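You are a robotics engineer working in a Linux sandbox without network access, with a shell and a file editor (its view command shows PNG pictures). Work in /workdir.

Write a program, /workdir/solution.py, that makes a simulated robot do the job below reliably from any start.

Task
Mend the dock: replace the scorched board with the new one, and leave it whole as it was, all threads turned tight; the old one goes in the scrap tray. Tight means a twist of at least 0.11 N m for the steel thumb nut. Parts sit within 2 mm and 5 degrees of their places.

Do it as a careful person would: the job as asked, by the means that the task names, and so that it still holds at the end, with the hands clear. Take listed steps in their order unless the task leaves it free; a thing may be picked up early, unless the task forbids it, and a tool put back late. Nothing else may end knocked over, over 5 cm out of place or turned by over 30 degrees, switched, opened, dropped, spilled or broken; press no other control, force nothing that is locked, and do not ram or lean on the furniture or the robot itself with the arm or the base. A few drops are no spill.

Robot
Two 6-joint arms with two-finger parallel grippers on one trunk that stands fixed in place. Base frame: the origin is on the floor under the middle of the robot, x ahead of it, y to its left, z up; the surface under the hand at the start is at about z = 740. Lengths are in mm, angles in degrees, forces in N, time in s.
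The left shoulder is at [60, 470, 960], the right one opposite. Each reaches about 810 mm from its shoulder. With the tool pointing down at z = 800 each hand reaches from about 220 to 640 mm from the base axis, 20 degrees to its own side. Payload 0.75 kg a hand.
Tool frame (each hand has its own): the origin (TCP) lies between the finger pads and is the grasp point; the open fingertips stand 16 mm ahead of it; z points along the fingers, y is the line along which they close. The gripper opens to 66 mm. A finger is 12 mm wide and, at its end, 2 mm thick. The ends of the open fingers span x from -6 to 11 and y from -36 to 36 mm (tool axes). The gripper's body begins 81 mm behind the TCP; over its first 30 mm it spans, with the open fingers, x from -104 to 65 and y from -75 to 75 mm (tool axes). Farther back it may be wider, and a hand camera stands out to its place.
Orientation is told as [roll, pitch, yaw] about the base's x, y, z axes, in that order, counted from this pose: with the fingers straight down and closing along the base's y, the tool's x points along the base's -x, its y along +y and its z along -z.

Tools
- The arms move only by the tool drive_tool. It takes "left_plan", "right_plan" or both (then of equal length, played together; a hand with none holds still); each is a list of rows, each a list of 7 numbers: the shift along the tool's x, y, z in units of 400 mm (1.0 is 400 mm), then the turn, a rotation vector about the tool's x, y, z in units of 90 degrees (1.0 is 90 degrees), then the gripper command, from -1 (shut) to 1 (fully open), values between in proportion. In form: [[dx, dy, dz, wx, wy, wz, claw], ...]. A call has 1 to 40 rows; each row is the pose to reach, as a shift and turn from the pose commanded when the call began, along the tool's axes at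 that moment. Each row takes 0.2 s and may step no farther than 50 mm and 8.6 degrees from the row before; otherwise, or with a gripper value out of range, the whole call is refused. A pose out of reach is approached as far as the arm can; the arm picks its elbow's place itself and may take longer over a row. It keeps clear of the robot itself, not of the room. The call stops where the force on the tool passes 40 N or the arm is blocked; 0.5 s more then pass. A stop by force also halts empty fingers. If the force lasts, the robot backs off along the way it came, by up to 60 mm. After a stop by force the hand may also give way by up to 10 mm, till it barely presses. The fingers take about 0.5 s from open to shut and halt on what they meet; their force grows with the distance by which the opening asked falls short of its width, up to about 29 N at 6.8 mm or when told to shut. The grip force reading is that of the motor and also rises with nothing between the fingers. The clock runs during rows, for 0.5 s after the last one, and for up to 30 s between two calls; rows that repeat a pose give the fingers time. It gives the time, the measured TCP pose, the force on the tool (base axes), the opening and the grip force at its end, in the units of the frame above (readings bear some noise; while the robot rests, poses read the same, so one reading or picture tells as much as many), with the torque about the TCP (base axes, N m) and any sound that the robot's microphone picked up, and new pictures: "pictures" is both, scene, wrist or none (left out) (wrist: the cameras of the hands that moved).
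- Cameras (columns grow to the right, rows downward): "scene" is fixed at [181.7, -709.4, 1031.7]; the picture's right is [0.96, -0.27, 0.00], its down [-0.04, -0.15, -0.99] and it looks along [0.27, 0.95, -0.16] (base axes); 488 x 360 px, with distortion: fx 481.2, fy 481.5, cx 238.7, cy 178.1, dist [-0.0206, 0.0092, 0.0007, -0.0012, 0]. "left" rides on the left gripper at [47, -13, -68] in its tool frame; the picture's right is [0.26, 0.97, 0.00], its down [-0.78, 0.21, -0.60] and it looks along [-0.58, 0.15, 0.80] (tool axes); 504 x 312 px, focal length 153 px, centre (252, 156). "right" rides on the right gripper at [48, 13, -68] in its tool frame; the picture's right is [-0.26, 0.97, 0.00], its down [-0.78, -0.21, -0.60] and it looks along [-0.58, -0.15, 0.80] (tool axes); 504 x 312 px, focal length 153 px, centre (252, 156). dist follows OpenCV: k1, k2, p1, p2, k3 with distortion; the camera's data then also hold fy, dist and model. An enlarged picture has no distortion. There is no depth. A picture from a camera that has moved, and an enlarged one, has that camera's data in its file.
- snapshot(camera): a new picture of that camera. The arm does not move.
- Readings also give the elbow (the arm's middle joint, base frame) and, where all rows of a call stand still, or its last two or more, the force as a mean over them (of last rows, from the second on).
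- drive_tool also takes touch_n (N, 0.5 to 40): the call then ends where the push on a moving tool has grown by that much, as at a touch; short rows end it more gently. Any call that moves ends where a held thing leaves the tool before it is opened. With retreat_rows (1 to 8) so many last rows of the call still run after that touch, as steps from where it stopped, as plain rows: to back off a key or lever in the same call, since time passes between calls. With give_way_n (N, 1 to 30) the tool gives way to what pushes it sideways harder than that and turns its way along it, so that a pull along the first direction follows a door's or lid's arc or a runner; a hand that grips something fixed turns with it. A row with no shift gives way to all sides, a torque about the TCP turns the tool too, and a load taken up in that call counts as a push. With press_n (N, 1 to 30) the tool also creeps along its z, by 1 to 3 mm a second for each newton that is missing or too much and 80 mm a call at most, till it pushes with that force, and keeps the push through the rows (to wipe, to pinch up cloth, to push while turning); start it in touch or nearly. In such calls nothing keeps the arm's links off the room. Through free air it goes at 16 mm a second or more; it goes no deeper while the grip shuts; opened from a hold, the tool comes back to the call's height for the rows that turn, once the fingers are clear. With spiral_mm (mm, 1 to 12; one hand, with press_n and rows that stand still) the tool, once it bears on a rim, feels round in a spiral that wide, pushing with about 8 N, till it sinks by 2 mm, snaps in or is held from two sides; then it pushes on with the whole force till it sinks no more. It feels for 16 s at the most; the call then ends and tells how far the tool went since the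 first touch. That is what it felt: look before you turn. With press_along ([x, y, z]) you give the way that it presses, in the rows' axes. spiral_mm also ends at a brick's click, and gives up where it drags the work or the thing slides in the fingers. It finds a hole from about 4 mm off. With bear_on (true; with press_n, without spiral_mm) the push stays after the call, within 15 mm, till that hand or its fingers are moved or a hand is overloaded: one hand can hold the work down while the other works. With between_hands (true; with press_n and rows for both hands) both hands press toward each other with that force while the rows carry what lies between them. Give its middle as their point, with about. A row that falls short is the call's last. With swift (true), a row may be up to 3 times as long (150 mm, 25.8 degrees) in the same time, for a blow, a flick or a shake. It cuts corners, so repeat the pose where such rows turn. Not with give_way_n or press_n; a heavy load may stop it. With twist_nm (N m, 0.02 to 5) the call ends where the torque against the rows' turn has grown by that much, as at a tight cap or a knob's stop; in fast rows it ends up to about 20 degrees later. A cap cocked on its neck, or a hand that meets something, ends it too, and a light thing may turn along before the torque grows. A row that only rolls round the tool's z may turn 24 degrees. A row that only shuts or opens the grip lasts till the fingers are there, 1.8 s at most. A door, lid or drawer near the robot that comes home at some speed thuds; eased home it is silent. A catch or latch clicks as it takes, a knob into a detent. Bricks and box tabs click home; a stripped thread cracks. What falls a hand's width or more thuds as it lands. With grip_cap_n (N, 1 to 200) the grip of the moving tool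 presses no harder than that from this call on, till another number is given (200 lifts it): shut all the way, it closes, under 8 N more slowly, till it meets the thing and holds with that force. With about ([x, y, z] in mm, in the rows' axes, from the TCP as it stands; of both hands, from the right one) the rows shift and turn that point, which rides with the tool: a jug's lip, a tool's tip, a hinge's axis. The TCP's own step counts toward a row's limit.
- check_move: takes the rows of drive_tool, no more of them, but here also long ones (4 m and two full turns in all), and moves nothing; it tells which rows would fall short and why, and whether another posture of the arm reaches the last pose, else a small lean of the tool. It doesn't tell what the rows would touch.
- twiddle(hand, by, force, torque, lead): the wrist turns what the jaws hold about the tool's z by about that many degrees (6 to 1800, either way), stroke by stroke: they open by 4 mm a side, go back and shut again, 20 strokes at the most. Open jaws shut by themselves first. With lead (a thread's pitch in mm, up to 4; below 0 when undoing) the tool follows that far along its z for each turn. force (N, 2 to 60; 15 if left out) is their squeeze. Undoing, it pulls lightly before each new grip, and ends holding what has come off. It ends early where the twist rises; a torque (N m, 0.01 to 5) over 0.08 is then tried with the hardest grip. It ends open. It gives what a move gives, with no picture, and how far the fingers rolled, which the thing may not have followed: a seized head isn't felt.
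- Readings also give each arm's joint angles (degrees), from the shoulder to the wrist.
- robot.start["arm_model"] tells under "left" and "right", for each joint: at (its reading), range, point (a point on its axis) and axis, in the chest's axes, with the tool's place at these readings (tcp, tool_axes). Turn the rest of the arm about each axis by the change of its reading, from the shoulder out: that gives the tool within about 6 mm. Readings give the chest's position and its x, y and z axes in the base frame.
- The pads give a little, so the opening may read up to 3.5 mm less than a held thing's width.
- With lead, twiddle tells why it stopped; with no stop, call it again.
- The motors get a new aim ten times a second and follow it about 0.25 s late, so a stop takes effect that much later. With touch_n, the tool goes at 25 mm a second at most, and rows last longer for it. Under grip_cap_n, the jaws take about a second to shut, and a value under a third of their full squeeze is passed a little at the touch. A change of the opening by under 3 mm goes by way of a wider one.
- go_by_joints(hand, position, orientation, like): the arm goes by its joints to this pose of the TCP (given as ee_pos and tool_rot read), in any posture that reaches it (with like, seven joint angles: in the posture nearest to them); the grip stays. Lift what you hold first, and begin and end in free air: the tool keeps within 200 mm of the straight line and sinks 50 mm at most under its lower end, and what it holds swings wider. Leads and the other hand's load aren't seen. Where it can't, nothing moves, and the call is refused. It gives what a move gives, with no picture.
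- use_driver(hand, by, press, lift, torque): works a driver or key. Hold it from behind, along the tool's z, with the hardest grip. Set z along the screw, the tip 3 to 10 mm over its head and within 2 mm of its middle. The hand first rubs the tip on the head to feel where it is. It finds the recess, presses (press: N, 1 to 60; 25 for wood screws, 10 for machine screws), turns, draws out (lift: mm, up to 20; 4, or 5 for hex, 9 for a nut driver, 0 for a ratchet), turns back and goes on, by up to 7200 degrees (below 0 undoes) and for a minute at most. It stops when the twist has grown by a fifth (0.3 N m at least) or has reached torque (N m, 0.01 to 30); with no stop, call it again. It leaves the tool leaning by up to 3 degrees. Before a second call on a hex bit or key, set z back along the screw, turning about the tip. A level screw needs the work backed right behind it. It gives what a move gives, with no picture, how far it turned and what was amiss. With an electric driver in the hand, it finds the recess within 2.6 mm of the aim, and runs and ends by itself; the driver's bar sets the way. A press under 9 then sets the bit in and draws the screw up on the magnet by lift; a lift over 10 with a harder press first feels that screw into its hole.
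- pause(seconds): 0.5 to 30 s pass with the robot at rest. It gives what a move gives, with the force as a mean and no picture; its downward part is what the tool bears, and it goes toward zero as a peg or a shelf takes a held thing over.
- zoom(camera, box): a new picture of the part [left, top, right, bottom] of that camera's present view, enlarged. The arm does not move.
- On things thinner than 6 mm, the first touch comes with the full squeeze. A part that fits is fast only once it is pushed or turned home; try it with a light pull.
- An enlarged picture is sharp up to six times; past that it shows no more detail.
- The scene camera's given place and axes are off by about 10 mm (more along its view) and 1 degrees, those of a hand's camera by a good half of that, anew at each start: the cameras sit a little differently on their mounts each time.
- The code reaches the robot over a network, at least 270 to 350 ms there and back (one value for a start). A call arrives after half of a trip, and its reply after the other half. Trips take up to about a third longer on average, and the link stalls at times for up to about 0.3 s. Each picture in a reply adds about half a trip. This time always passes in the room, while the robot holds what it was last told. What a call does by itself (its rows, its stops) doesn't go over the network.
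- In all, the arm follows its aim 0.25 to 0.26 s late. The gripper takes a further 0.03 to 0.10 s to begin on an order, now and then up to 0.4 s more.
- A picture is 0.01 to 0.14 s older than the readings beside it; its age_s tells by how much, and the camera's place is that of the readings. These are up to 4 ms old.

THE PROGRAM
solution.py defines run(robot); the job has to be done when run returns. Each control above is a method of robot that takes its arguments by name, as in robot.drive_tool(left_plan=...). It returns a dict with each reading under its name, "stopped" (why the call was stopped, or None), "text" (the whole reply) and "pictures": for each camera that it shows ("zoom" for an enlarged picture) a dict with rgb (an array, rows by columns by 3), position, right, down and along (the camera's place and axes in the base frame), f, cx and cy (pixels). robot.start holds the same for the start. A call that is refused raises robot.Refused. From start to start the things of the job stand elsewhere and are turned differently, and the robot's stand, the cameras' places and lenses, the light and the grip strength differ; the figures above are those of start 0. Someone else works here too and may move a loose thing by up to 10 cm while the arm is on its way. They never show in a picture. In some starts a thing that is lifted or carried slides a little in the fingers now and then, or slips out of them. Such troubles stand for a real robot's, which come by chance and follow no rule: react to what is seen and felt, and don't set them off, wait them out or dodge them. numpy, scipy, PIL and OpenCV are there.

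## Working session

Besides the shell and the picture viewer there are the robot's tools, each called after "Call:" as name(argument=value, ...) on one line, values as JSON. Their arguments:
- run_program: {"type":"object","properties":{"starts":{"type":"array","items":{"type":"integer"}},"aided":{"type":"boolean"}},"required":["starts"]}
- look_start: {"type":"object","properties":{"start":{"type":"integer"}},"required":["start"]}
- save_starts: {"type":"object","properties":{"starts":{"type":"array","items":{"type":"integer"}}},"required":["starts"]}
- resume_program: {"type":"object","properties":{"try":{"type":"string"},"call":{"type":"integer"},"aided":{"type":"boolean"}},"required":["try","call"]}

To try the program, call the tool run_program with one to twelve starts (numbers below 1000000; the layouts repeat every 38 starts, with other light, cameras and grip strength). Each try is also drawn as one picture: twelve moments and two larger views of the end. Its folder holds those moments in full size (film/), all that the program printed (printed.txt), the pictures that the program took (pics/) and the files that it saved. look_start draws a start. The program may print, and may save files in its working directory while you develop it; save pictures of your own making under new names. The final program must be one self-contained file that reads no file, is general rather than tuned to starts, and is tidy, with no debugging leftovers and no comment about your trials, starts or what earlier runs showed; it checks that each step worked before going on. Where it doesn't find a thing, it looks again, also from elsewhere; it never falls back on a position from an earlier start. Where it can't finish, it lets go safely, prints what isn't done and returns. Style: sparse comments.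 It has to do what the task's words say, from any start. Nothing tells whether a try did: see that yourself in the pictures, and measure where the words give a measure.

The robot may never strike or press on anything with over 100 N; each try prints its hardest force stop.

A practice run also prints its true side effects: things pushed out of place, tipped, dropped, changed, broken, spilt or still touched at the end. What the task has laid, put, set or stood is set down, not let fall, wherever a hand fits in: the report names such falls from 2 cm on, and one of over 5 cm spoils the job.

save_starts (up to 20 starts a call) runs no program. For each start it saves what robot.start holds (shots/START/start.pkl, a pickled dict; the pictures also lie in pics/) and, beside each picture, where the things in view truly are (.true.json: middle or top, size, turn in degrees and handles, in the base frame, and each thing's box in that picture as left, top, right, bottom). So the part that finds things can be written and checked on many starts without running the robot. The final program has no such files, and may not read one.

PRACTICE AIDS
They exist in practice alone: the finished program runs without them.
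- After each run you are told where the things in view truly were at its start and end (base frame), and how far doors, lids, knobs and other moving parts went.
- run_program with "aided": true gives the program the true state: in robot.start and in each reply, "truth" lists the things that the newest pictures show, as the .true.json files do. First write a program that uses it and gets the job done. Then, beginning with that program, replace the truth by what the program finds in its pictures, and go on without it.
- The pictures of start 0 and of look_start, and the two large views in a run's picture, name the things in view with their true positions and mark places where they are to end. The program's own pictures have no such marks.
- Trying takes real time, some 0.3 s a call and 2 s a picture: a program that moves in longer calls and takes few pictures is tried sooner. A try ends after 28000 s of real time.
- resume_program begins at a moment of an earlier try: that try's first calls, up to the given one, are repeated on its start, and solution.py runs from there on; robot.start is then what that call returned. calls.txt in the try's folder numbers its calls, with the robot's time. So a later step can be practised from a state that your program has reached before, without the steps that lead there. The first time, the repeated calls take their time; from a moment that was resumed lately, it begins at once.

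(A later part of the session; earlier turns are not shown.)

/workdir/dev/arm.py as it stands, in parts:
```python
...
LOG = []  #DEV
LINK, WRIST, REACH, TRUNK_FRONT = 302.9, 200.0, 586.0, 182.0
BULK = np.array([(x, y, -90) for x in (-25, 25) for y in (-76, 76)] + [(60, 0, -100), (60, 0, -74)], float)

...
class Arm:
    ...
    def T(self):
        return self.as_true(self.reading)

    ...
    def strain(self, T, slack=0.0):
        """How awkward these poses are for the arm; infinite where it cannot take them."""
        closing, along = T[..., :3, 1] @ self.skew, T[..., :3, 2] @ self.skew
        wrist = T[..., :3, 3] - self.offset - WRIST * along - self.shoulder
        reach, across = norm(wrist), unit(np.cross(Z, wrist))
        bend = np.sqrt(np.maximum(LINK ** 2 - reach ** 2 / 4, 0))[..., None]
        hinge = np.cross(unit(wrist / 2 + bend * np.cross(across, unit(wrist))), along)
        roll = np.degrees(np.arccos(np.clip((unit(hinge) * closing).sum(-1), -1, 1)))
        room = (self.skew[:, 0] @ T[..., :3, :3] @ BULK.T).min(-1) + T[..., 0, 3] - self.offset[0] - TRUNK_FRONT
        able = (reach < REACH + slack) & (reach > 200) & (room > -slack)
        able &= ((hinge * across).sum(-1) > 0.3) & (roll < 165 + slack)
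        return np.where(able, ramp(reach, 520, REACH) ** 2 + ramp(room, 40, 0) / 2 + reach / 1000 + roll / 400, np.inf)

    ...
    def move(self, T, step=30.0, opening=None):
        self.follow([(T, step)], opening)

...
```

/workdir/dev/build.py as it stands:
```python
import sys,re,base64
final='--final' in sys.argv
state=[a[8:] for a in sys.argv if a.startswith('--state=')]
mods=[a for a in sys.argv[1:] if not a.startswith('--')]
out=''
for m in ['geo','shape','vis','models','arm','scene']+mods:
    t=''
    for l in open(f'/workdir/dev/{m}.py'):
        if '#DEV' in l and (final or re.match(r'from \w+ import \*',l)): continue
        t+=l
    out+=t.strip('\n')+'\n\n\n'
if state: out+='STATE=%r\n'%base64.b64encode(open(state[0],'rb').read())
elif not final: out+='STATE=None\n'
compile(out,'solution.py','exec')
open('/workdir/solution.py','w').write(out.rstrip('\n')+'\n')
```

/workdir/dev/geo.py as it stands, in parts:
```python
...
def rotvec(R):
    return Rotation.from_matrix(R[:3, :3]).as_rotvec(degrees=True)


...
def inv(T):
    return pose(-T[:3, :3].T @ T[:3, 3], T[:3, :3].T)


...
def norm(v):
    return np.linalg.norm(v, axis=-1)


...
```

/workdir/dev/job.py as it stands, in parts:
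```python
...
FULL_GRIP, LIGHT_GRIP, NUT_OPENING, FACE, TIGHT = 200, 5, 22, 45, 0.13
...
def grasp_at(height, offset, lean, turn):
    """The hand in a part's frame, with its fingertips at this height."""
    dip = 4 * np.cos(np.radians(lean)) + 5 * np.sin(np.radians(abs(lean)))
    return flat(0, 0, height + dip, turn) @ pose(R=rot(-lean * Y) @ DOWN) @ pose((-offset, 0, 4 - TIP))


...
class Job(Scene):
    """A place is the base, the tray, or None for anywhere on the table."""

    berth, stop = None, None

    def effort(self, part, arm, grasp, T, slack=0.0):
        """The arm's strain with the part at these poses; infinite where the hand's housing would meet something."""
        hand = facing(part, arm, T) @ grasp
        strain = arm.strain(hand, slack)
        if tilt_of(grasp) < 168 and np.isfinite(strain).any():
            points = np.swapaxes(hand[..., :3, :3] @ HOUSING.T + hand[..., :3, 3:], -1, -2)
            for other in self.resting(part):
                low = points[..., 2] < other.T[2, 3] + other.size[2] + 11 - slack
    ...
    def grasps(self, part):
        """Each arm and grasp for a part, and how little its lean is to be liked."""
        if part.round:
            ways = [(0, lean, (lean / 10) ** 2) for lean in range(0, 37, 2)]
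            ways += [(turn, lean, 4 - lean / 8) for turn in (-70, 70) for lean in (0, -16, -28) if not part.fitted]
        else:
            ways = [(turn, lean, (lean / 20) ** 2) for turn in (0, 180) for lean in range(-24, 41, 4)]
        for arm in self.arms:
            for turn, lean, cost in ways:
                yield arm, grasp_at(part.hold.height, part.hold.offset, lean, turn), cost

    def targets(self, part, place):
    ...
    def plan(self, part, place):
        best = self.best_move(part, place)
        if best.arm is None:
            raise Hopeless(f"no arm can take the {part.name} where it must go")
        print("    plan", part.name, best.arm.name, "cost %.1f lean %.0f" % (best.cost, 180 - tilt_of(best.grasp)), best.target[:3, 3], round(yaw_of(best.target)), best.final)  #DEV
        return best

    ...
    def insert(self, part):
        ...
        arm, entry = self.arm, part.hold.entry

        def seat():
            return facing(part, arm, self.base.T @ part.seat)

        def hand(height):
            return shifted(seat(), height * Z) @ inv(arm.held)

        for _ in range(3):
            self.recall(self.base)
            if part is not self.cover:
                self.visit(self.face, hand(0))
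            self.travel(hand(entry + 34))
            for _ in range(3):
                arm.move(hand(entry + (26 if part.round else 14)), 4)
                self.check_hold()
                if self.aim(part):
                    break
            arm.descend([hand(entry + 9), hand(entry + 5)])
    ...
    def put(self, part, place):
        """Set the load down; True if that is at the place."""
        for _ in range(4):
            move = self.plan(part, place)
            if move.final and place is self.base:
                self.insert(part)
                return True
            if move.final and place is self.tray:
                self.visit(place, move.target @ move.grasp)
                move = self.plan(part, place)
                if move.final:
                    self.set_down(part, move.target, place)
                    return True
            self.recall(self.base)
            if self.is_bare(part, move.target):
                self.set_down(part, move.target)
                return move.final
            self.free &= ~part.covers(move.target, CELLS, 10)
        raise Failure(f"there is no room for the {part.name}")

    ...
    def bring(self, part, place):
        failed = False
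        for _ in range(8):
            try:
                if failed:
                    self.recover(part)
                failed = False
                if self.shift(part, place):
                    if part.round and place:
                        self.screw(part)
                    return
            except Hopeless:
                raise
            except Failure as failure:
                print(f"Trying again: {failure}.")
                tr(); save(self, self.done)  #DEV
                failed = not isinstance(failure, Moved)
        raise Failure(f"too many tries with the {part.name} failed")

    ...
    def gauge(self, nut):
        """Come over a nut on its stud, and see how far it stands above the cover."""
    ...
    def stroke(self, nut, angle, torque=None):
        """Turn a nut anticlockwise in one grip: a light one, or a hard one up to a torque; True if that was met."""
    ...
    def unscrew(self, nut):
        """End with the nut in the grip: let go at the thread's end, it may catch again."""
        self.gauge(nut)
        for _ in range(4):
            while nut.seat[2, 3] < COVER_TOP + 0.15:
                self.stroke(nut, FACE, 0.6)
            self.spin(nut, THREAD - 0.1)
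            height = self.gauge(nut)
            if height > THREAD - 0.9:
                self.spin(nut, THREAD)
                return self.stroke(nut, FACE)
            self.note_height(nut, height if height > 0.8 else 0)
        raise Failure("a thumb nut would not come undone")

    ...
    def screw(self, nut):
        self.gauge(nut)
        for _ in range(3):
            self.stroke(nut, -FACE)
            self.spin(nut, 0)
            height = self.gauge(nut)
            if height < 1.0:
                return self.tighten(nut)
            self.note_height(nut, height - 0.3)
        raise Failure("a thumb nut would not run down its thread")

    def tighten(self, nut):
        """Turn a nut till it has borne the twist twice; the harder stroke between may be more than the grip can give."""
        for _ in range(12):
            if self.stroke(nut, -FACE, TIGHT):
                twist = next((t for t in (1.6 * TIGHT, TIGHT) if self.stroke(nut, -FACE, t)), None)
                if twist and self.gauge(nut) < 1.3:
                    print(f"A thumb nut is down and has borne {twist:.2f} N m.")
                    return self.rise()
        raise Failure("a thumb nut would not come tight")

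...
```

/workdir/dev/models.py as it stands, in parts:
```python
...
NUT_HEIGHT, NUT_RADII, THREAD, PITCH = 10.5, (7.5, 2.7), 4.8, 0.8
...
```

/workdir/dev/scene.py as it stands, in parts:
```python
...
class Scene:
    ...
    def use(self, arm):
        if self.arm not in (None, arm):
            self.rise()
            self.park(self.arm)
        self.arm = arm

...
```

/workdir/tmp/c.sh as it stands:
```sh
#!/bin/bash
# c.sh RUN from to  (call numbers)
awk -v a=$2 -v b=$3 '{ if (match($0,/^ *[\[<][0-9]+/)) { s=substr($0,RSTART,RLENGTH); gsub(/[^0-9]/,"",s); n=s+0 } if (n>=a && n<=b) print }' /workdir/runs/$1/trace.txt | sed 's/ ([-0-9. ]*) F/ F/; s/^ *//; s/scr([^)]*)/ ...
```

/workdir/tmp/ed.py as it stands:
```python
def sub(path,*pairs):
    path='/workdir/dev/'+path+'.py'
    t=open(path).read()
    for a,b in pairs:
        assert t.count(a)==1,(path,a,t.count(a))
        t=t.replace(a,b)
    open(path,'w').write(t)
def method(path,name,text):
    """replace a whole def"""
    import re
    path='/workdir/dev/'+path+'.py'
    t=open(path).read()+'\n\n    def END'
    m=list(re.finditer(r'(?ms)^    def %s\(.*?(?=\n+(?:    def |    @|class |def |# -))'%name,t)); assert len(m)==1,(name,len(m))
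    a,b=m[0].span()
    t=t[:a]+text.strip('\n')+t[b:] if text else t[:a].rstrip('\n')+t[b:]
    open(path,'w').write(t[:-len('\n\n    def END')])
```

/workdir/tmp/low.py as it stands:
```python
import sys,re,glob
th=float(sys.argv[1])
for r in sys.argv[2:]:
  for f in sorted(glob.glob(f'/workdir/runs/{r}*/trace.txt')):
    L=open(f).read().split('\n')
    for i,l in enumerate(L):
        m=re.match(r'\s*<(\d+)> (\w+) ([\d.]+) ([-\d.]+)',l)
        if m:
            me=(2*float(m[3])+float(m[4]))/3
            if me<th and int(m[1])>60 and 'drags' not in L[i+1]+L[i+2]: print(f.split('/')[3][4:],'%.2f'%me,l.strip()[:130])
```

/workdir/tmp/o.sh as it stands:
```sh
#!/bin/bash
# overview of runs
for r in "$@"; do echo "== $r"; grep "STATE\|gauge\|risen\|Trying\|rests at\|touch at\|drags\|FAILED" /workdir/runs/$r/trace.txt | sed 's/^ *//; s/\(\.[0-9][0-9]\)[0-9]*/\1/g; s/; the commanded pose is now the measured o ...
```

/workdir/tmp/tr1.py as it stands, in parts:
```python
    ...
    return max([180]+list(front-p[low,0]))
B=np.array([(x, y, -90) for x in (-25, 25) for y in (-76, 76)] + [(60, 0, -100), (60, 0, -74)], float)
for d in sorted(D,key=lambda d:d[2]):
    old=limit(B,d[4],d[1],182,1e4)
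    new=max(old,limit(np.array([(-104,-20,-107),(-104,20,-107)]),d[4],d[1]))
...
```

```bash
cd /workdir/tmp; cat > edit2.py <<'E'
from ed import *
sub('arm',
("LINK, WRIST, REACH, TRUNK_FRONT = 302.9, 200.0, 586.0, 182.0\n","LINK, WRIST, REACH, TRUNK_FRONT, TRUNK_TOP = 302.9, 200.0, 586.0, 182.0, 851.0\n"),
("[(60, 0, -100), (60, 0, -74)], float)\n","[(60, 0, -100), (60, 0, -74)], float)\nMOTOR = np.array([(-108, y, -107) for y in (-22, 22)], float)\n"),
("""        room = (self.skew[:, 0] @ T[..., :3, :3] @ BULK.T).min(-1) + T[..., 0, 3] - self.offset[0] - TRUNK_FRONT
""","""        bulk, motor = (points @ np.swapaxes(T[..., :3, :3], -1, -2) @ self.skew + T[..., None, :3, 3] - self.offset
                       - (TRUNK_FRONT, 0, TRUNK_TOP) for points in (BULK, MOTOR))
        room = np.minimum(bulk[..., 0].min(-1), np.maximum(motor[..., 0], 3 * motor[..., 2]).min(-1))
"""))
sub('job',
("""        self.gauge(nut)
        for _ in range(4):
            while nut""","""        self.gauge(nut)
        for doubt in (0.9, 1.6, 2.0):
            while nut"""),
("if height > THREAD - 0.9:","if height > THREAD - doubt:"),
("height if height > 0.8 else 0)","height if height > 2 else 0)"),
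("""        for _ in range(3):
            self.stroke(nut, -FACE)
""","""        for doubt in (1.0, 2.0, THREAD / 2):
            self.stroke(nut, -FACE)
"""),
("if height < 1.0:","if height < doubt:"),
("self.gauge(nut) < 1.3:","self.gauge(nut) < THREAD / 2:"),
("    berth, stop = None, None\n","    berth, stop, tried = None, None, ()\n"),
('''        """Each arm and grasp for a part, and how little its lean is to be liked."""''','''        """Each arm and grasp for a part, and how little it is to be liked for its lean or for having failed."""'''),
("""                yield arm, grasp_at(part.hold.height, part.hold.offset, lean, turn), cost
""","""                grasp = grasp_at(part.hold.height, part.hold.offset, lean, turn)
                like = sum(move.arm is arm and norm(rotvec(grasp @ inv(move.grasp))) < 7 for move in self.tried[1:])
                yield arm, grasp, cost + like
"""),
)
E
python3 edit2.py; cat ../dev/vis.py ../dev/shape.py
```

```text
from shape import *  #DEV
# ---------------------------------------------------------------- pictures and fitting shapes to them


def camera_pose(picture):
    axes = np.c_[picture["right"], picture["down"], picture["along"]]
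    return pose(picture["position"], Rotation.from_matrix(axes).as_matrix())


def white_of(rgb):
    pixels = cv2.blur(rgb, (5, 5))[::4, ::4].reshape(-1, 3).astype(float)
    top, low = pixels.max(1), pixels.min(1)
    plain = (top - low < 0.3 * top) & (top < 250)
    if plain.sum() < 50:
        return np.full(3, 170.0)
    return np.median(pixels[plain & (top >= np.percentile(top[plain], 75))], axis=0)


class View:
    """A picture; cam is the camera's pose in the frame that the bodies are given in."""

    def __init__(self, picture, cam, tint=None, shrink=1):
        self.cam, self.f, self.gain = cam, picture["f"] / shrink, shrink
        self.centre = np.array([picture["cx"], picture["cy"]]) / shrink - 0.5
        self.size = np.array(picture["rgb"].shape[1::-1]) // shrink
        white = white_of(picture["rgb"])
        self.tint = white / white.mean() if tint is None else tint
        self.rgb = cv2.resize((picture["rgb"] / self.tint).astype(np.float32), None, fx=1 / shrink, fy=1 / shrink,
                              interpolation=cv2.INTER_AREA)
        self.level = max(white.mean(), 60.0)
        smooth = cv2.GaussianBlur(self.rgb, (0, 0), 0.7)
        hue, saturation, value = cv2.split(cv2.cvtColor(smooth, cv2.COLOR_RGB2HSV))
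        vivid = ramp(saturation * value / (value + 12), 0.09, 0.3)
        self.colour = [(vivid * ramp(np.abs(wrap(hue - h)), 1.4 * w, 0.7 * w)).astype(np.float32)
                       for h, w in HUES.values()]
        self.light = np.log(smooth.mean(2) + 8)
        self.warmth = np.log((smooth[..., 0] + 25) / (smooth[..., 2] + 25))

    def project(self, points):
        c = (np.asarray(points, float) - self.cam[:3, 3]) @ self.cam[:3, :3]
        return self.centre + self.f * c[..., :2] / np.maximum(c[..., 2:], 1.0)

    def rays(self, pixels):
        d = (np.asarray(pixels, float) - self.centre) / self.f
        return unit(np.concatenate([d, np.ones_like(d[..., :1])], axis=-1)) @ self.cam[:3, :3].T

    def on_plane(self, pixels, z):
        rays = self.rays(pixels)
        return self.cam[:3, 3] + rays * (z - self.cam[2, 3]) / np.minimum(rays[..., 2:], -0.05)

    def inside(self, pixels, margin=0):
        return ((pixels >= margin) & (pixels <= self.size - 1 - margin)).all(-1)

    def cast(self, bodies, pixels):
        """Distance, colour, body and solid that the models show at these pixels."""
        rays = self.rays(pixels)
        depth, colour = np.full(len(rays), np.inf), np.full(len(rays), TABLE)
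        body, solid = np.full(len(rays), -1), np.full(len(rays), -1)
        for b, (shape, T) in enumerate(bodies):
            d, k = shape.cast(apply(inv(T), self.cam[:3, 3]), rays @ T[:3, :3])
            near = d < depth
            depth[near], colour[near], body[near], solid[near] = d[near], shape.colours[k[near]], b, k[near]
        return depth, colour, body, solid

    def patches(self, colour, z):
        """Middle, length, width and direction of each patch of a colour, taken to lie at this height."""
        mask = cv2.morphologyEx((self.colour[colour] > 0.4).astype(np.uint8), cv2.MORPH_CLOSE, np.ones((5, 5)))
        for outline in cv2.findContours(mask, cv2.RETR_EXTERNAL, cv2.CHAIN_APPROX_NONE)[0]:
            if cv2.contourArea(outline) > 40:
                middle, size, yaw = cv2.minAreaRect(self.on_plane(outline[:, 0], z)[:, :2].astype(np.float32))
                yield np.array(middle), max(size), min(size), yaw + 90 * (size[1] > size[0])

    def rings(self, middle, z, radii):
        """Strength and place of the clearest few sets of circles with these radii, near middle and at this height."""
        steps = 0.7 * np.arange(-190, 191)
        grid = np.stack(np.meshgrid(middle[0] + steps, middle[1] + steps, z), axis=-1)[:, :, 0]
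        down, across = np.gradient(cv2.GaussianBlur(sample(self.light, self.project(grid)), (0, 0), 0.8))
        slope, spoke = (across + 1j * down) ** 2, steps[176:-176] + 1j * steps[176:-176, None]
        slope /= np.abs(slope) + 1e-4
        weight = sum(np.exp(-(np.abs(spoke) - r) ** 2 / 0.5) / np.sqrt(r) for r in radii)
        score = fftconvolve(slope, weight / weight.sum() * np.exp(-2j * np.angle(spoke)), "same").real
        peaks = (score == cv2.dilate(score, np.ones((21, 21)))) & (score > 0.25)
        return sorted(zip(score[peaks], grid[peaks]), key=lambda peak: -peak[0])[:4]

    def against_teal(self, body, point):
        """Where this point of a steel body lies, by the outline round it on a teal ground, and the likeness."""
        pixel = self.project(point)
        reach = int(4 * self.f / norm(point - self.cam[:3, 3]))
        window = np.mgrid[-reach:reach + 1, -reach:reach + 1].T
        outline = np.isfinite(self.cast([body], pixel + window.reshape(-1, 2))[0]).reshape(window.shape[:2])
        likeness = cv2.matchTemplate(self.warmth, outline.astype(np.float32), cv2.TM_CCOEFF_NORMED)
        _, best, _, corner = cv2.minMaxLoc(likeness)
        return self.on_plane(np.add(corner, reach), point[2]), best

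    def plain_areas(self):
        """A number for each connected area that is light and has neither colour nor edges; 0 elsewhere."""
        light = cv2.GaussianBlur(self.light, (0, 0), 1.0)
        plain = (np.hypot(*np.gradient(light)) < 0.025) & (np.max(self.colour, axis=0) < 0.4)
        plain &= light > np.log(0.3 * self.level + 8)
        return cv2.connectedComponents(cv2.erode(plain.astype(np.uint8), np.ones((3, 3))), connectivity=4)[1]


def sample(image, pixels):
    pixels = pixels.astype(np.float32)
    return cv2.remap(image, pixels[..., 0], pixels[..., 1], cv2.INTER_LINEAR, borderMode=cv2.BORDER_REPLICATE)


class Edges:
    """The visible edge points of a body in a view, with the colours to expect on their two sides."""

    def __init__(self, view, shape, T, others, spacing=4.0):
        self.view = view
        eye = apply(inv(T), view.cam[:3, 3])
        edge, t = shape.contour(eye, spacing / view.f)
        pixel = view.project(apply(T, shape.at(edge, t)))
        keep = view.inside(pixel, 4)
        edge, t, pixel = edge[keep], t[keep], pixel[keep]
        points = shape.at(edge, t)
        along = unit(view.project(apply(T, shape.at(edge, t + 0.01))) - pixel)
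        normal = np.c_[-along[:, 1], along[:, 0]]
        n = len(edge)
        offsets = np.array([-2.5, -0.7, 0.7, 2.5])[:, None, None] * normal
        found = view.cast([(shape, T)] + others, (pixel + offsets).reshape(-1, 2))
        depth, colour, body, solid = (a.reshape(4, n) for a in found)
        own = (body == 0) & (solid == shape.owner[edge])
        covered = ~own & (depth < norm(points - eye) - 1.5 - 3 * norm(points - eye) / view.f)
        same = (colour[1] == colour[2]) & ~(own[1] & own[2]) & (colour[1] != STEEL)
        keep = (own[1] | own[2]) & ~covered[1:3].any(0) & ~(covered & (body > 0)).any(0)
        keep &= ~same & (colour != HIDDEN).all(0)
        self.edge, self.t, self.points = edge[keep], t[keep], points[keep]
        self.pixel, self.normal = pixel[keep], normal[keep]
        self.sides = np.where(colour[1] == colour[2], colour[::3], colour[1:3])[:, keep]
        top = view.project(apply(T, shape.tops[shape.owner[self.edge]]))
        self.inward = np.sign(((top - self.pixel) * self.normal).sum(1))
        self.weight = np.where((self.sides == TEAL).all(0), 0.25, 1.0)

    def strength(self, reach):
        """How well each place across each edge point suits it, and the picture's gradient there."""
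        view = self.view
        steps = np.arange(-reach - 2, reach + 3)
        line = self.pixel[:, None] + self.normal[:, None] * steps[None, :, None]
        along = (self.normal[:, ::-1] * (1.3, -1.3))[:, None]

        def read(image, rows=slice(None)):
            return sum(sample(image, line[rows] + k * along[rows]) for k in (-1, 0, 1)) / 3

        rgb = read(view.rgb)
        gradient = norm(gaussian_filter1d(rgb, 0.8, axis=1, order=1))[:, 2:-2]
        contrast = view.gain * gradient / (rgb.mean(2)[:, 2:-2] + 30)
        a, b = self.sides
        match = np.zeros_like(gradient)
        for c, image in enumerate(view.colour):
            rows = np.flatnonzero((a == c) != (b == c))
            if len(rows):
                m = read(image, rows)
                step = (m[:, :-4] - m[:, 4:]) * np.where(a[rows] == c, 1, -1)[:, None]
                match[rows] = np.maximum(match[rows], ramp(step, 0.05, 0.6))
        light, warmth = read(view.light), read(view.warmth)
        step, hue_step = (view.gain * (v[:, 4:] - v[:, :-4]) for v in (light, warmth))
        plain = (a >= BLACK) & (b >= BLACK)
        either = plain & ((a == STEEL) | (b == STEEL))
        match[plain] = ramp(step * np.sign(b - a)[:, None], 0.03, 0.35)[plain]
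        match[a == b] = ramp(step * self.inward[:, None] + 0.7 * np.abs(hue_step), 0.03, 0.25)[a == b]
        match = np.maximum(match, ramp(np.hypot(step, 0.7 * hue_step), 0.03, 0.25) * np.where(either, 1.0, 0.3)[:, None])
        return (match * contrast / (contrast + 0.04)).astype(np.float32), gradient

    def search(self, reach):
        """The offset of the best place across each edge point, and its quality."""
        score, g = self.strength(reach + 1)
        left, mid, right = g[:, :-2], g[:, 1:-1], g[:, 2:]
        steps = np.arange(-reach, reach + 1)
        score = score[:, 1:-1] * (mid >= left) * (mid > right)
        k = (score * (1 - 0.4 * (steps / reach) ** 2)).argmax(1)
        rows = np.arange(len(k))
        left, mid, right = left[rows, k], mid[rows, k], right[rows, k]
        fine = np.clip(0.5 * (right - left) / np.maximum(2 * mid - left - right, 1e-6), -0.5, 0.5)
        return steps[k] + fine, score[rows, k]

    def across(self, T, pixels):
        return ((self.view.project(apply(T, self.points)) - pixels) * self.normal).sum(1)


class Fit:
    """A pose; score is the share of edge points found, support that share in the worst held direction."""

    def __init__(self, T, score=0.0, support=0.0):
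        self.T, self.score, self.support = T, score, support
        self.matches = ()  #DEV

    @property
    def merit(self):
        return (2 * self.score + self.support) / 3


class Fitter:
    """Lays the edges of a body on those of some views; doubt is in mm and degrees along the body's axes."""

    def __init__(self, views, shapes, T, others, doubt, pivot=None):
        self.views, self.shapes, self.prior, self.others = views, shapes, T, list(others)
        self.doubt = np.asarray(doubt, float)
        self.pivot = shapes[0].middle if pivot is None else np.asarray(pivot, float)

    def moved(self, T, d):
        return T @ pose(d[:3]) @ turned(np.eye(4), d[3:], self.pivot)

    def edges(self, T, spacing):
        found = [Edges(view, shape, T, self.others, spacing) for view, shape in zip(self.views, self.shapes)]
        return [e for e in found if len(e.pixel) >= 10]

    def slopes(self, T, edges):
        return np.stack([np.concatenate([e.across(self.moved(T, d * 0.01), e.pixel) for e in edges]) / 0.01
                         for d in np.eye(6)], axis=1)

    def guesses(self, T, doubt):
        """Distinct poses within the doubt that suit the pictures, best first."""
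        edges = self.edges(T, 5.0)
        if not edges:
            return []
        J = (self.slopes(T, edges) * doubt).astype(np.float32)
        reach = int(np.clip(1.3 * np.percentile(norm(J), 80), 5, 110))
        strength = np.vstack([e.strength(reach)[0] * e.weight[:, None] for e in edges], dtype=np.float32)
        rng = np.random.default_rng(0)
        swarm, step = rng.uniform(-1, 1, (30, 80, 6)), 0.3
        for width in np.geomspace(max(1.0, reach / 7), 1.0, 6):
            table = gaussian_filter1d(cv2.dilate(strength, np.ones((1, 2 * int(width) + 1))), width, axis=1)
            column = np.clip(np.rint(J @ swarm.reshape(-1, 6).T.astype(np.float32)).astype(int) + reach, 0, 2 * reach)
            total = np.take_along_axis(table, column, axis=1).mean(0).reshape(len(swarm), -1)
            total *= 1 - 0.02 * (swarm ** 2).sum(2)
            best = swarm[np.arange(len(swarm)), total.argmax(1)][np.argsort(-total.max(1))]
            swarm = best[:, None] + step * rng.normal(size=(len(best), 40, 6)) * np.linspace(0, 1, 40)[:, None] ** 0.3
            step *= 0.65
        kept = []
        for d in best:
            if all(np.percentile(np.abs(J @ (d - other)), 85) > 4 for other in kept):
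                kept.append(d)
        return [self.moved(T, d * doubt) for d in kept]

    def refine(self, T, reaches, spread):
        pull = 1.0 / np.asarray(spread, float) ** 2
        for reach in reaches:
            edges = self.edges(T, 5.0 if reach > 2 else 3.0)
            if not edges:
                return Fit(T)
            offsets, qualities = zip(*(e.search(reach) for e in edges))
            targets = [e.pixel + e.normal * offset[:, None] for e, offset in zip(edges, offsets)]
            quality, r, J = np.concatenate(qualities), -np.concatenate(offsets), self.slopes(T, edges)
            trust = np.concatenate([e.weight for e in edges])
            for width in (1.3, 0.9, 0.7, 0.6):
                weight = trust * quality * np.clip(1 - (r / (width * reach)) ** 2, 0, 1) ** 2 / reach ** 2
                away = inv(self.prior) @ T
                away = np.r_[apply(away, self.pivot) - self.pivot, rotvec(away)]
                normal = J.T @ (J * weight[:, None]) + np.diag(pull)
                T = self.moved(T, -np.linalg.solve(normal, J.T @ (weight * r) + pull * away))
                r = np.concatenate([e.across(T, target) for e, target in zip(edges, targets)])
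        good = (np.abs(r) < 1.3) & (quality > 0.15)
        J = J[:, :2] * np.sqrt(trust)[:, None]
        held, whole = J[good].T @ J[good], J.T @ J + 1e-3 * np.eye(2)
        found = Fit(T, np.average(good, weights=trust), np.linalg.eigvals(np.linalg.solve(whole, held)).real.min())
        found.matches = list(zip(edges, targets, qualities))  #DEV
        return found

    def best(self, spread=None):
        best = Fit(self.prior)
        for start in (*self.guesses(self.prior, self.doubt)[:4], self.prior, None):
            for T in self.guesses(best.T, self.doubt / 2)[:4] if start is None else self.guesses(start, self.doubt / 3)[:1]:
                found = self.refine(T, (6, 4, 3, 2), self.doubt if spread is None else spread)
                best = max(best, found, key=lambda f: f.merit)
                if best.merit > 0.95:
                    return best
        return best
from geo import *  #DEV
# ---------------------------------------------------------------- shapes made of convex solids

TEAL, GREEN, YELLOW, RED, BLUE, BLACK, STEEL, GREY, TABLE, HIDDEN = range(10)
HUES = {TEAL: (184, 22), GREEN: (135, 26), YELLOW: (45, 18), RED: (0, 16), BLUE: (225, 24)}


def ring(x0, x1, y0, y1, z, cut=0.0):
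    if not cut:
        return np.array([(x0, y0, z), (x1, y0, z), (x1, y1, z), (x0, y1, z)], float)
    return np.array([(x0 + cut, y0, z), (x1 - cut, y0, z), (x1, y0 + cut, z), (x1, y1 - cut, z),
                     (x1 - cut, y1, z), (x0 + cut, y1, z), (x0, y1 - cut, z), (x0, y0 + cut, z)], float)


def circle(x, y, r, z, n=20):
    a = np.arange(n) * 2 * np.pi / n
    r = r * (1 + (np.pi / n) ** 2 / 3)
    return np.c_[x + r * np.cos(a), y + r * np.sin(a), np.full(n, float(z))]


def box(colour, x, y, length, width, z0, z1, cut=0.0, edges="outline"):
    span = (x - length / 2, x + length / 2, y - width / 2, y + width / 2)
    return colour, ring(*span, z0, cut), ring(*span, z1, cut), edges


def cylinder(colour, x, y, r, z0, z1, r_top=None, edges="outline", n=20):
    return colour, circle(x, y, r, z0, n), circle(x, y, r_top or r, z1, n), edges


class Shape:
    """Solids (colour, lower ring, upper ring, edges); edges is outline, rim, both, all or none."""

    def __init__(self, solids):
        planes, self.first, ends, faces, owner, kind = [], [], [], [], [], []
        for k, (_, low, high, edges) in enumerate(solids):
            n, f = len(low), len(planes)
            middle = (low.mean(0) + high.mean(0)) / 2
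            after = np.roll(np.arange(n), -1)
            normals = np.vstack([np.cross(low, low[after]).sum(0), np.cross(high, high[after]).sum(0),
                                 np.cross(high[after] - low, high - low[after])])
            points = np.vstack([low.mean(0), high.mean(0), (low + high + low[after] + high[after]) / 4])
            normals = unit(normals) * np.sign(((points - middle) * normals).sum(1))[:, None]
            planes += list(np.c_[normals, (normals * points).sum(1)])
            self.first.append(f)
            outline = edges in ("outline", "both", "all")
            for i, j in enumerate(after):
                ends += [(low[i], low[j]), (high[i], high[j]), (low[j], high[j])]
                faces += [(f, f + 2 + i), (f + 1, f + 2 + i), (f + 2 + i, f + 2 + j)]
                kind += [(outline, edges == "all"), (outline, edges in ("rim", "both", "all")), (outline, edges == "all")]
                owner += [k] * 3
        self.planes, self.ends, self.faces = np.array(planes), np.array(ends), np.array(faces)
        self.owner, self.kind = np.array(owner), np.array(kind)
        self.colours = np.array([s[0] for s in solids])
        self.tops = np.array([s[2].mean(0) for s in solids])
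        self.hulls = [np.vstack(s[1:3]) for s in solids]
        self.points = self.ends[self.kind.any(1)].reshape(-1, 3) if self.kind.any() else self.hulls[0]
        self.middle = (self.points.min(0) + self.points.max(0)) / 2

    def cast(self, eye, rays):
        """Distance and number of the first solid that each ray meets."""
        slope = (rays @ self.planes[:, :3].T).astype(np.float32)
        slope[slope == 0] = 1e-9
        t = (self.planes[:, 3] - self.planes[:, :3] @ eye).astype(np.float32) / slope
        enter = np.maximum.reduceat(np.where(slope < 0, t, 0), self.first, axis=1)
        leave = np.minimum.reduceat(np.where(slope > 0, t, np.inf), self.first, axis=1)
        enter[enter >= leave] = np.inf
        return enter.min(1), enter.argmin(1)

    def contour(self, eye, spacing):
        """Edge number and place along it for points on the edges that show from eye."""
        front = (self.planes[:, :3] @ eye > self.planes[:, 3])[self.faces]
        shown = np.flatnonzero(self.kind[:, 0] & (front[:, 0] != front[:, 1]) | self.kind[:, 1] & front[:, 0])
        size = norm(unit(self.ends[shown, 0] - eye) - unit(self.ends[shown, 1] - eye)) + 1e-9
        total = np.cumsum(size)
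        at = np.arange(spacing / 2, total[-1] if len(total) else 0, spacing)
        k = np.searchsorted(total, at)
        return shown[k], 1 - (total[k] - at) / size[k]

    def at(self, edge, t):
        return self.ends[edge, 0] + (self.ends[edge, 1] - self.ends[edge, 0]) * t[:, None]
```

```bash
cd /workdir/tmp; cat > edit2.py <<'E'
from ed import *
sub('job',
("""            move = self.plan(part, place)
            self.use(move.arm)
""","""            move = self.plan(part, place)
            self.tried += (move,)
            self.use(move.arm)
"""),
("""        failed = False
        for _ in range(8):""","""        failed, self.tried = False, ()
        for _ in range(8):"""),
)
E
python3 edit2.py; cd ../dev; python3 build.py devlib job devrun --state=../runs/057_start215/state_408.pkl
```

```text
(no output)
```

Call:
resume_program(try="057_start215", call=408, aided=true)

```text
start 215: the program ran to its end; ended at 1272 s after 379 calls; force stops 0; side effects: none; picture: runs/059_start215/film.png
truly, at the start (base frame, mm): new board middle [279.0, -122.0, 748.0], turned 178.0 degrees; dock cover middle [430.0, 45.0, 768.0], turned -90.0 degrees; steel thumb nut middle [430.0, 100.0, 784.0], turned -90.0 degrees; steel thumb nut middle [430.0, -5.0, 784.0], turned -90.0 degrees; scrap tray top [549.0, 170.0, 744.0], turned -88.0 degrees; dock base middle [430.0, 45.0, 766.0], turned -90.0 degrees; scrap tray middle [549.0, 170.0, 750.0], turned -88.0 degrees
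truly, at the end (base frame, mm): new board middle [429.0, 45.0, 765.0], turned -90.0 degrees; dock cover middle [429.0, 44.0, 768.0], turned -90.0 degrees; steel thumb nut middle [430.0, 100.0, 784.0], turned -73.0 degrees; steel thumb nut middle [429.0, -5.0, 784.0], turned -67.0 degrees; scorched board middle [550.0, 171.0, 752.0], turned -88.0 degrees; scrap tray top [549.0, 170.0, 744.0], turned -88.0 degrees; middle frame middle [540.0, -480.0, 751.0], turned -92.0 degrees; scrap tray middle [549.0, 170.0, 750.0], turned -88.0 degrees
A thumb nut is down and has borne 0.21 N m.
A thumb nut is down and has borne 0.21 N m.
```

```bash
cd /workdir; grep "plan" runs/059_start215/trace.txt | head -4; python3 tmp/low.py 0.74 057 | cut -c1-400; for r in 194 196 208 210 211 213 218 219 220 221; do tmp/o.sh 057_start$r | tr '\n' ' ' | sed 's/ S[0-9]*:[0-9]* t[0-9.]*//g; s/rests at/R/g; s/gauge/g/g; s/touch at/t/g; s/ of /\//g'; echo; done
```

```text
    plan new board right cost 3.9 lean 20 [427.46  50.49 757.  ] -89 True
    plan new board right cost 1.5 lean 20 [427.46  50.49 757.  ] -89 True
    plan cover left cost 1.7 lean 8 [426.59  47.55 752.  ] -91 True
    plan cover left cost 1.0 lean 3 [427.38  49.55 752.  ] -89 True
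start194 0.70 <389> OLD_BOARD 0.71 0.67 at (558.5 119.8 767.5) -93.5 tilt 0.6 moved (-0.0 -0.9 -0.2) (0.2 -0.1 0.0)
start194 0.00 <408> NEW_BOARD 0.00 0.00 at (393.4 -48.4 740.1) 133.5 tilt 0.0 moved (1.5 1.4 0.1) (0.0 -0.0 0.1)
start194 0.00 <409> NEW_BOARD 0.00 0.00 at (393.4 -48.1 740.2) 133.5 tilt 0.0 moved (1.5 1.7 0.2) (0.0 -0.0 0.1)
start194 0.72 <412> NEW_BOARD 0.74 0.68 at (382.2 -134.8 740.0) -62.6 tilt 0.2 moved (0.2 -0.9 -0.0) (0.1 -0.2 -0.1)
start194 0.68 <434> BASE 0.81 0.42 at (429.4 97.0 750.5) -90.4 tilt 0.1 moved (0.6 1.2 -1.5) (0.0 -0.1 0.0)
start194 0.73 <451> NEW_BOARD 0.81 0.57 at (429.0 96.2 757.5) -90.5 tilt 0.3 moved (0.0 0.1 -0.0) (-0.0 -0.0 -0.0)
start210 0.01 <679> NUT 0.01 0.00 at (325.5 156.1 740.0) -48.7 tilt 0.0 moved (0.3 -2.7 0.0) (-0.0 -0.0 -0.0)
start210 0.08 <680> NUT 0.11 0.03 at (327.4 155.1 740.1) -48.7 tilt 0.0 moved (2.2 -3.6 0.1) (-0.0 -0.0 -0.0)
start213 0.00 <417> NEW_BOARD 0.00 0.00 at (331.4 -84.6 740.0) -73.7 tilt 0.0 moved (0.0 0.0 0.0) (0.0 0.0 0.0)
start213 0.00 <418> NEW_BOARD 0.00 0.00 at (335.8 -83.0 740.6) -73.5 tilt 0.0 moved (4.4 1.6 0.6) (-0.0 -0.0 0.2)
start213 0.66 <425> NEW_BOARD 0.69 0.60 at (245.2 -44.6 739.0) 106.1 tilt 0.4 moved (-1.3 4.0 -1.0) (-0.0 0.4 0.3)
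start213 0.60 <457> BASE 0.69 0.41 at (381.6 92.2 752.4) -90.7 tilt 0.0 moved (2.8 0.4 0.4) (0.0 -0.0 0.0)
start215 0.56 <193> NUT 0.57 0.53 at (388.8 -114.0 739.9) 47.1 tilt 0.0 moved (-1.5 -0.3 -0.1) (-0.0 0.0 -0.0)
start215 0.41 <407> OLD_BOARD 0.43 0.37 at (544.9 175.5 743.1) -86.5 tilt 0.0 moved (-1.9 3.2 -0.9) (0.0 0.0 -0.1)
start218 0.71 <319> NUT 0.75 0.64 at (387.8 303.8 739.9) -26.5 tilt 0.0 moved (-1.7 -0.7 -0.1) (-0.0 0.0 -0.0)
start220 0.62 <325> NUT 0.64 0.57 at (437.0 288.0 740.0) -24.9 tilt 0.0 moved (-0.1 -0.1 -0.0) (-0.0 0.0 0.0)
start221 0.72 <380> BASE 0.83 0.49 at (475.7 52.4 752.8) -89.3 tilt 0.2 moved (0.0 0.6 0.8) (0.2 -0.1 -0.0)
== 057_start194   g -0.4/0.0|g 4.7/4.7|risen 200 0|t 3.4| g 0.1/0.0|g 4.7/4.7|risen 184 0|t 1.0| t 1.5| drags 0.85 0.87 0.09|drags 0.83 0.53 8.45|t 0.7| Trying again: the new board was not where it had been.| R [[-0.3,-0.8,0.7],[-0.5,-0.8,0.3]]| R [[2.1,0.8,0.9],[2.1,0.8,1.6]]| R [[0.8,-0.4,-0.4]]|g 4.7/4.8|g -0.3/0.0|g -0.2/0.0| R [[0.1,-0.3,0.1]]|g 4.9/4.8|g 0.1/0.0|g -0.0/0.0|  
== 057_start196   g -0.3/0.0|g 4.5/4.7|risen 200 4|t 0.5| g 0.1/0.0|g 5.3/4.7|risen 140 0|t 0.7| t -0.2| drags 0.47 0.80 5.88|drags 0.78 0.81 0.16|drags 0.79 0.55 8.09|t -0.0| R [[0.9,0.4,1.0],[1.0,0.4,0.7]]| R [[-0.5,0.7,0.7],[-0.3,0.7,0.7]]| R [[0.7,-0.5,-0.1]]|g 5.0/4.8|g 0.3/0.0|g 0.1/0.0| R [[1.3,-0.1,-0.6]]|g 4.8/4.8|g -0.0/0.0|g -0.5/0.0|  
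== 057_start208   g -0.3/0.0|g 4.6/4.7|risen 90 0|t 1.9| g -0.2/0.0|g 4.8/4.7|risen 77 0|t -1.5| t 0.3| drags 0.75 0.75 1.03|drags 0.77 0.52 11.28|t 0.9| R [[0.5,0.5,0.9],[0.5,0.5,1.1]]| R [[1.8,-0.9,1.8],[1.3,-0.9,1.3]]| R [[0.3,1.1,-0.6]]|g 4.2/4.8|g -0.1/0.0|g 0.1/0.0| R [[0.0,-0.1,-0.0]]|g 4.7/4.8|g -0.2/0.0|g -0.2/0.0|  
== 057_start210   g -0.1/0.0|g 5.1/4.7|risen 196 8|t 1.5| g 0.7/0.0|g 5.1/4.7|risen 134 0|t 0.5| t -1.2| drags 0.61 0.81 3.49|drags 0.74 0.69 6.60|t 0.2| R [[3.4,-6.0,6.3],[3.7,-6.0,6.3]]|R [[0.5,-0.7,0.4],[0.6,-0.6,1.2]]| R [[0.1,-0.5,0.2],[0.3,-0.5,0.3]]| R [[0.6,0.2,-0.0]]|g 5.5/4.8|g 0.3/0.0|g 0.6/0.0| Trying again: the thumb nut was not where it had been.| R [[2.9,-1.8,4.0]]|R [[0.3,-0.3,-0.3]]|g 5.0/4.8|g 0.2/0.0|g 0.5/0.0|  
== 057_start211   g 0.5/0.0|g 5.0/4.7|risen 200 0|t 0.6| g 0.5/0.0|g 4.0/4.7|risen 144 0|t -0.2| t -0.4| drags 0.85 0.90 1.68|drags 0.87 0.66 14.46|t 1.0| R [[-0.3,-0.7,-0.3],[-0.5,-0.7,-0.2]]| R [[5.1,-3.2,11.5],[4.8,-3.2,11.7]]|R [[2.1,-0.7,0.1],[2.0,-0.7,0.4]]| R [[0.7,0.7,-0.2]]|g 4.8/4.8|g 0.2/0.0|g 0.4/0.0| R [[0.6,-0.9,0.1]]|g 5.3/4.8|g 0.5/0.0|g 0.3/0.0|  
== 057_start213   g -0.2/0.0|g 4.4/4.7|risen 106 1|t 0.3| g 0.2/0.0|g 4.7/4.7|risen 70 5|t 0.3| t 0.1| drags 0.78 0.79 4.01|drags 0.85 0.71 2.77|drags 0.77 0.56 13.87|t 0.8| Trying again: the new board was not where it had been.| R [[0.3,-0.6,0.0],[0.3,-0.6,-0.4]]| R [[-0.6,-0.7,0.3],[-0.4,-0.7,0.5]]| R [[0.6,-0.1,-1.3]]|g 4.7/4.8|g 0.7/0.0|g 0.4/0.0| R [[3.4,-2.4,3.6]]|R [[1.3,-0.6,-0.8]]|g 4.3/4.8|g -0.5/0.0|g -0.4/0.0|  
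== 057_start218   g 0.1/0.0|g 4.8/4.7|risen 197 3|t 1.7| g -0.1/0.0|g 4.5/4.7|risen 138 0|t 3.1| t -0.1| drags 0.72 0.61 4.51|drags 0.77 0.67 10.38|t 0.6| t -1.3|R [[0.6,0.0,0.1],[0.5,0.0,0.1]]| R [[0.9,-0.0,1.0],[1.2,-0.0,1.4]]| R [[0.4,0.2,-0.1]]|g 4.5/4.8|g 0.0/0.0|g 0.1/0.0| R [[0.7,-0.0,-0.3]]|g 4.8/4.8|g -0.2/0.0|g -0.5/0.0|  
== 057_start219   g -0.3/0.0|g 3.8/4.7|g 3.9/4.7|risen 78 0|t -3.3| g -0.6/0.0|g 4.3/4.7|risen 150 0|t -0.2| t -0.5| drags 0.78 0.73 3.98|drags 0.74 0.57 13.16|t 0.7| t -2.2|R [[0.8,0.8,2.3],[0.8,0.8,2.7]]| R [[-0.6,-0.5,0.6],[-0.2,-0.5,1.1]]| R [[0.0,-0.6,-1.1]]|g 5.0/4.8|g -0.1/0.0|g -1.1/0.0| R [[0.1,-0.2,-0.0]]|g 4.6/4.8|g -0.5/0.0|g -0.7/0.0|  
== 057_start220   g 0.2/0.0|g 4.9/4.7|risen 174 4|t -1.0| g -0.4/0.0|g 4.5/4.7|risen 139 0|t -0.7| t 0.0| drags 0.74 0.68 3.03|drags 0.79 0.52 9.31|t 0.8| R [[3.9,-4.9,6.8],[4.1,-4.9,7.3]]|R [[-0.6,-0.4,0.4],[-0.1,-0.4,0.5]]| R [[4.9,-3.8,11.9],[4.9,-3.8,12.1]]|R [[-0.5,0.9,0.1],[-0.6,0.9,0.2]]| R [[-0.4,-0.0,-0.7]]|g 4.9/4.8|g 0.2/0.0|g 0.7/0.0| R [[1.1,-1.4,-1.1]]|g 5.0/4.8|g -0.3/0.0|g -0.2/0.0|  
== 057_start221   g 0.5/0.0|g 5.6/4.7|risen 200 8|t 1.8| g 0.7/0.0|g 4.9/4.7|risen 161 0|t 1.9| t -0.4| drags 0.63 0.69 0.79|drags 0.69 0.64 11.08|t 0.1| t -1.5|R [[-0.4,1.3,0.6],[-0.4,1.3,0.8]]| R [[0.1,-0.6,0.4],[-0.4,-0.6,0.5]]| R [[0.1,-0.4,0.5]]|g 5.1/4.8|g 0.5/0.0|g 0.2/0.0| R [[0.7,0.9,0.2]]|g 5.7/4.8|g 0.9/0.0|g 0.9/0.0|  
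```

```bash
cd /workdir; tmp/c.sh 057_start215 395 408 170; tmp/c.sh 057_start215 180 193 170; tmp/c.sh 057_start213 450 460 170; cat tmp/g.py | head -40
```

```text
<395> TRAY 0.99 0.98 at (546.4 177.6 740.7) 93.8 tilt 0.4 moved (0.5 4.5 0.7) (0.3 -0.2 0.2)
plan scorched board left cost 0.9 lean 12 [546.08 177.1  744.  ] -86 True
[396] 635.3 l (544.8 175.8 812.7) e(-1.4 1.2 -2.6) F(-9.5 4.6 -0.2) Tz 0.02 q7 -63.5 gap 18.9
[397] 637.6 l (547.1 176.6 776.9) e(0.9 2.0 -0.4) F(1.0 -0.7 1.7) Tz -0.03 q7 -64.4 gap 18.9
<398> OLD_BOARD 0.94 0.91 at (547.7 180.1 769.2) -86.4 tilt 0.4 moved (0.0 -0.3 -0.2) (-0.1 -0.1 -0.0)
<399> TRAY 0.98 0.93 at (545.8 173.4 740.7) 93.7 tilt 0.1 moved (-0.2 -3.7 0.7) (-0.1 -0.0 -0.1)
[400] 640.6 l (543.6 173.2 767.5) e(-2.3 2.0 -4.0) F(-7.9 5.0 1.3) Tz -0.04 q7 -64.0 gap 18.9
[401] 642.3 l (544.6 172.7 760.3) e(-1.3 1.4 -1.2) F(-5.8 3.3 1.9) Tz -0.07 q7 -64.0 gap 18.9
[402] 643.6 l (546.5 170.2 760.3) e(0.6 -1.1 0.9) F(0.1 0.1 0.8) Tz -0.03 q7 -64.4 gap 18.9
[403] 645.0 l (546.8 170.1 760.0) e(0.9 -1.2 2.6) F(0.4 -1.0 1.9) Tz -0.07 q7 -64.4 gap 18.9
touch at 8.6
[404] 646.0 l (546.7 170.3 750.1) e(0.8 -1.0 -1.3) F(1.6 -0.1 -0.8) Tz 0.02 q7 -64.4 gap 18.9
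[405] 647.5 l (546.9 170.7 750.3) e(1.0 -0.5 -1.1) F(0.7 -0.3 -1.7) Tz 0.0 q7 -64.3 gap 31.9
[406] 649.9 l (544.9 170.2 776.4) e(-1.0 -1.1 -1.0) F(1.1 -0.8 -3.5) Tz 0.05 q7 -63.9 gap 31.9
<407> OLD_BOARD 0.43 0.37 at (544.9 175.5 743.1) -86.5 tilt 0.0 moved (-1.9 3.2 -0.9) (0.0 0.0 -0.1)
<408> OLD_BOARD 0.98 0.98 at (547.4 174.1 735.3) -86.5 tilt 0.1 moved (0.6 1.8 -8.7) (-0.1 0.0 -0.1)
STATE 408 6 649.9
TRUE new(279 -122 748;178,0) cov(295 75 756;-92,0) ste(377 204 745;-41,0) ste(392 -115 745;-43,0) sco(550 171 752;-88,0)  bas(430 46 766;-90,0)
STEP fit the new board
plan new board right cost 3.6 lean 20 [427.46  50.49 757.  ] -89 True
[181] 292.9 r (390.7 -111.6 805.2) e(0.6 -0.1 0.0) F(4.3 4.6 -1.9) Tz 0.04 q7 -24.4 gap 12.8
[182] 295.2 r (391.1 -111.4 762.9) e(1.0 0.0 -0.3) F(0.6 0.9 1.8) Tz 0.05 q7 -24.7 gap 12.8
<183> NUT 0.96 0.94 at (390.4 -111.5 765.5) 47.7 tilt 0.4 moved (0.1 0.1 -0.2) (0.1 -0.3 -0.0)
[184] 297.1 r (390.3 -113.9 756.3) e(0.3 -2.3 -1.1) F(-1.9 -2.0 1.5) Tz -0.02 q7 -23.8 gap 12.8
[185] 298.8 r (390.4 -113.7 746.3) e(0.4 -2.1 -1.1) F(-1.2 -2.9 1.4) Tz 0.01 q7 -23.8 gap 12.8
[186] 300.0 r (390.2 -113.5 744.1) e(0.2 -1.9 -1.3) F(-1.9 -1.8 2.3) Tz 0.05 q7 -23.8 gap 12.8
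[187] 301.4 r (390.2 -113.3 742.4) e(0.2 -1.7 -1.0) F(-2.0 -2.2 2.9) Tz 0.08 q7 -23.8 gap 12.8
[188] 302.7 r (390.2 -113.4 741.5) e(0.2 -1.8 0.1) F(-2.8 -3.2 5.7) Tz 0.04 q7 -23.9 gap 12.8
[189] 304.0 r (390.3 -113.2 741.5) e(0.3 -1.6 2.1) F(-4.0 -4.9 7.9) Tz 0.1 q7 -23.9 gap 12.8
touch at 4.1
[190] 305.2 r (390.0 -112.6 737.4) e(0.1 -1.0 0.1) F(-2.4 -2.4 0.1) Tz 0.06 q7 -24.5 gap 12.8
[191] 306.9 r (390.9 -111.2 738.0) e(0.9 0.4 0.6) F(1.7 1.6 -1.1) Tz 0.01 q7 -24.6 gap 25.7
[192] 309.2 r (389.0 -112.9 760.7) e(-1.0 -1.3 -2.6) F(0.9 0.9 -3.0) Tz -0.04 q7 -24.3 gap 25.7
<193> NUT 0.57 0.53 at (388.8 -114.0 739.9) 47.1 tilt 0.0 moved (-1.5 -0.3 -0.1) (-0.0 0.0 -0.0)
STATE 193 3 309.2
TRUE new(279 -122 748;178,0) cov(431 46 768;-90,0) ste(431 101 784;-90,0) ste(392 -115 745;-43,0) bas(431 46 766;-90,0) 
STEP take off the second thumb nut
plan thumb nut left cost 1.6 lean 0 [374. 208. 740.] -39 True
[450] 699.7 l (274.4 -39.6 810.8) e(-0.0 -0.2 -1.8) F(0.7 0.1 -3.4) Tz 0.0 q7 -8.3 gap 19.0
<451> NEW_BOARD 0.96 0.93 at (274.4 -36.1 807.2) -76.0 tilt 0.1 moved (-0.2 0.9 0.2) (-0.1 0.1 0.0)
plan new board left cost 0.6 lean 3 [380.62  94.99 757.  ] -91 True
[452] 702.6 l (281.9 48.9 814.3) e(1.4 -2.2 0.2) F(2.8 -6.8 -2.1) Tz -0.03 q7 -28.1 gap 19.0
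<453> BASE 0.93 0.83 at (378.0 91.2 750.6) -90.7 tilt 0.8 moved (-2.6 -3.8 -1.4) (-0.5 0.6 0.2)
[454] 705.5 l (380.1 88.6 811.1) e(1.3 0.6 -0.9) F(-4.5 5.8 -0.3) Tz 0.01 q7 -42.1 gap 19.0
[455] 707.9 l (381.9 85.9 784.2) e(3.2 -2.0 1.5) F(0.7 -1.4 2.2) Tz 0.01 q7 -42.3 gap 19.0
<456> NEW_BOARD 0.97 0.96 at (382.8 89.4 779.9) -90.6 tilt 0.1 moved (0.0 -0.0 -0.0) (-0.0 -0.1 0.0)
<457> BASE 0.69 0.41 at (381.6 92.2 752.4) -90.7 tilt 0.0 moved (2.8 0.4 0.4) (0.0 -0.0 0.0)
<458> BASE 0.88 0.87 at (381.6 95.4 752.2) -90.7 tilt 0.4 moved (2.8 3.5 0.2) (0.3 -0.3 -0.0)
[459] 711.4 l (381.0 88.9 781.3) e(-0.2 -2.3 -1.4) F(2.3 -3.9 -1.0) Tz 0.03 q7 -42.4 gap 19.0
<460> NEW_BOARD 0.96 0.96 at (382.3 92.1 776.9) -90.6 tilt 0.4 moved (0.0 -0.0 0.0) (0.0 -0.0 0.0)
# plain pictures with only the best fit
import sys; sys.path.insert(0,'/workdir/dev')
from dbg import *
import models
from models import *
cols=int(sys.argv[1]); sc=float(sys.argv[2]); ims=[]; L=None
for a in sys.argv[3:]:
    if '_' in a: L=load(a); continue
    raw=a.endswith('r'); i=int(a.rstrip('r')); l=L[i-1]
    if l[0]!='zoom': print(i,'no zoom'); continue
    v=View(l[2],l[4]@l[3]['mount'],l[3]['tint']); fits=[]; txt=str(i)
    for f in sorted(l[3]['fits'],key=lambda f:-f['score'])[:0 if raw else 1]:
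        s=getattr(models,f['shape']); oth=[(fingers(l[3]['gap']),l[4])]+[(getattr(models,n),t) for n,t in f['others'] if hasattr(models,n)]
        e=Edges(v,s,f['found'],oth,3); txt+=' %s %.2f %.2f'%(f['shape'],f['score'],f['support'])
        if not len(e.pixel): continue
        off,q=e.search(2); F=Fit(f['found']); F.matches=[(e,e.pixel+e.normal*off[:,None],q)]; fits.append(F)
    ims.append(draw(v,fits,sc=sc,text=txt))
sheet(ims,cols)
```

```bash
cd /workdir/dev; python3 ../tmp/g.py 3 1 057_start213 457 458 057_start194 434 057_start221 380 057_start215 193 057_start220 325
```

```text
(no output)
```

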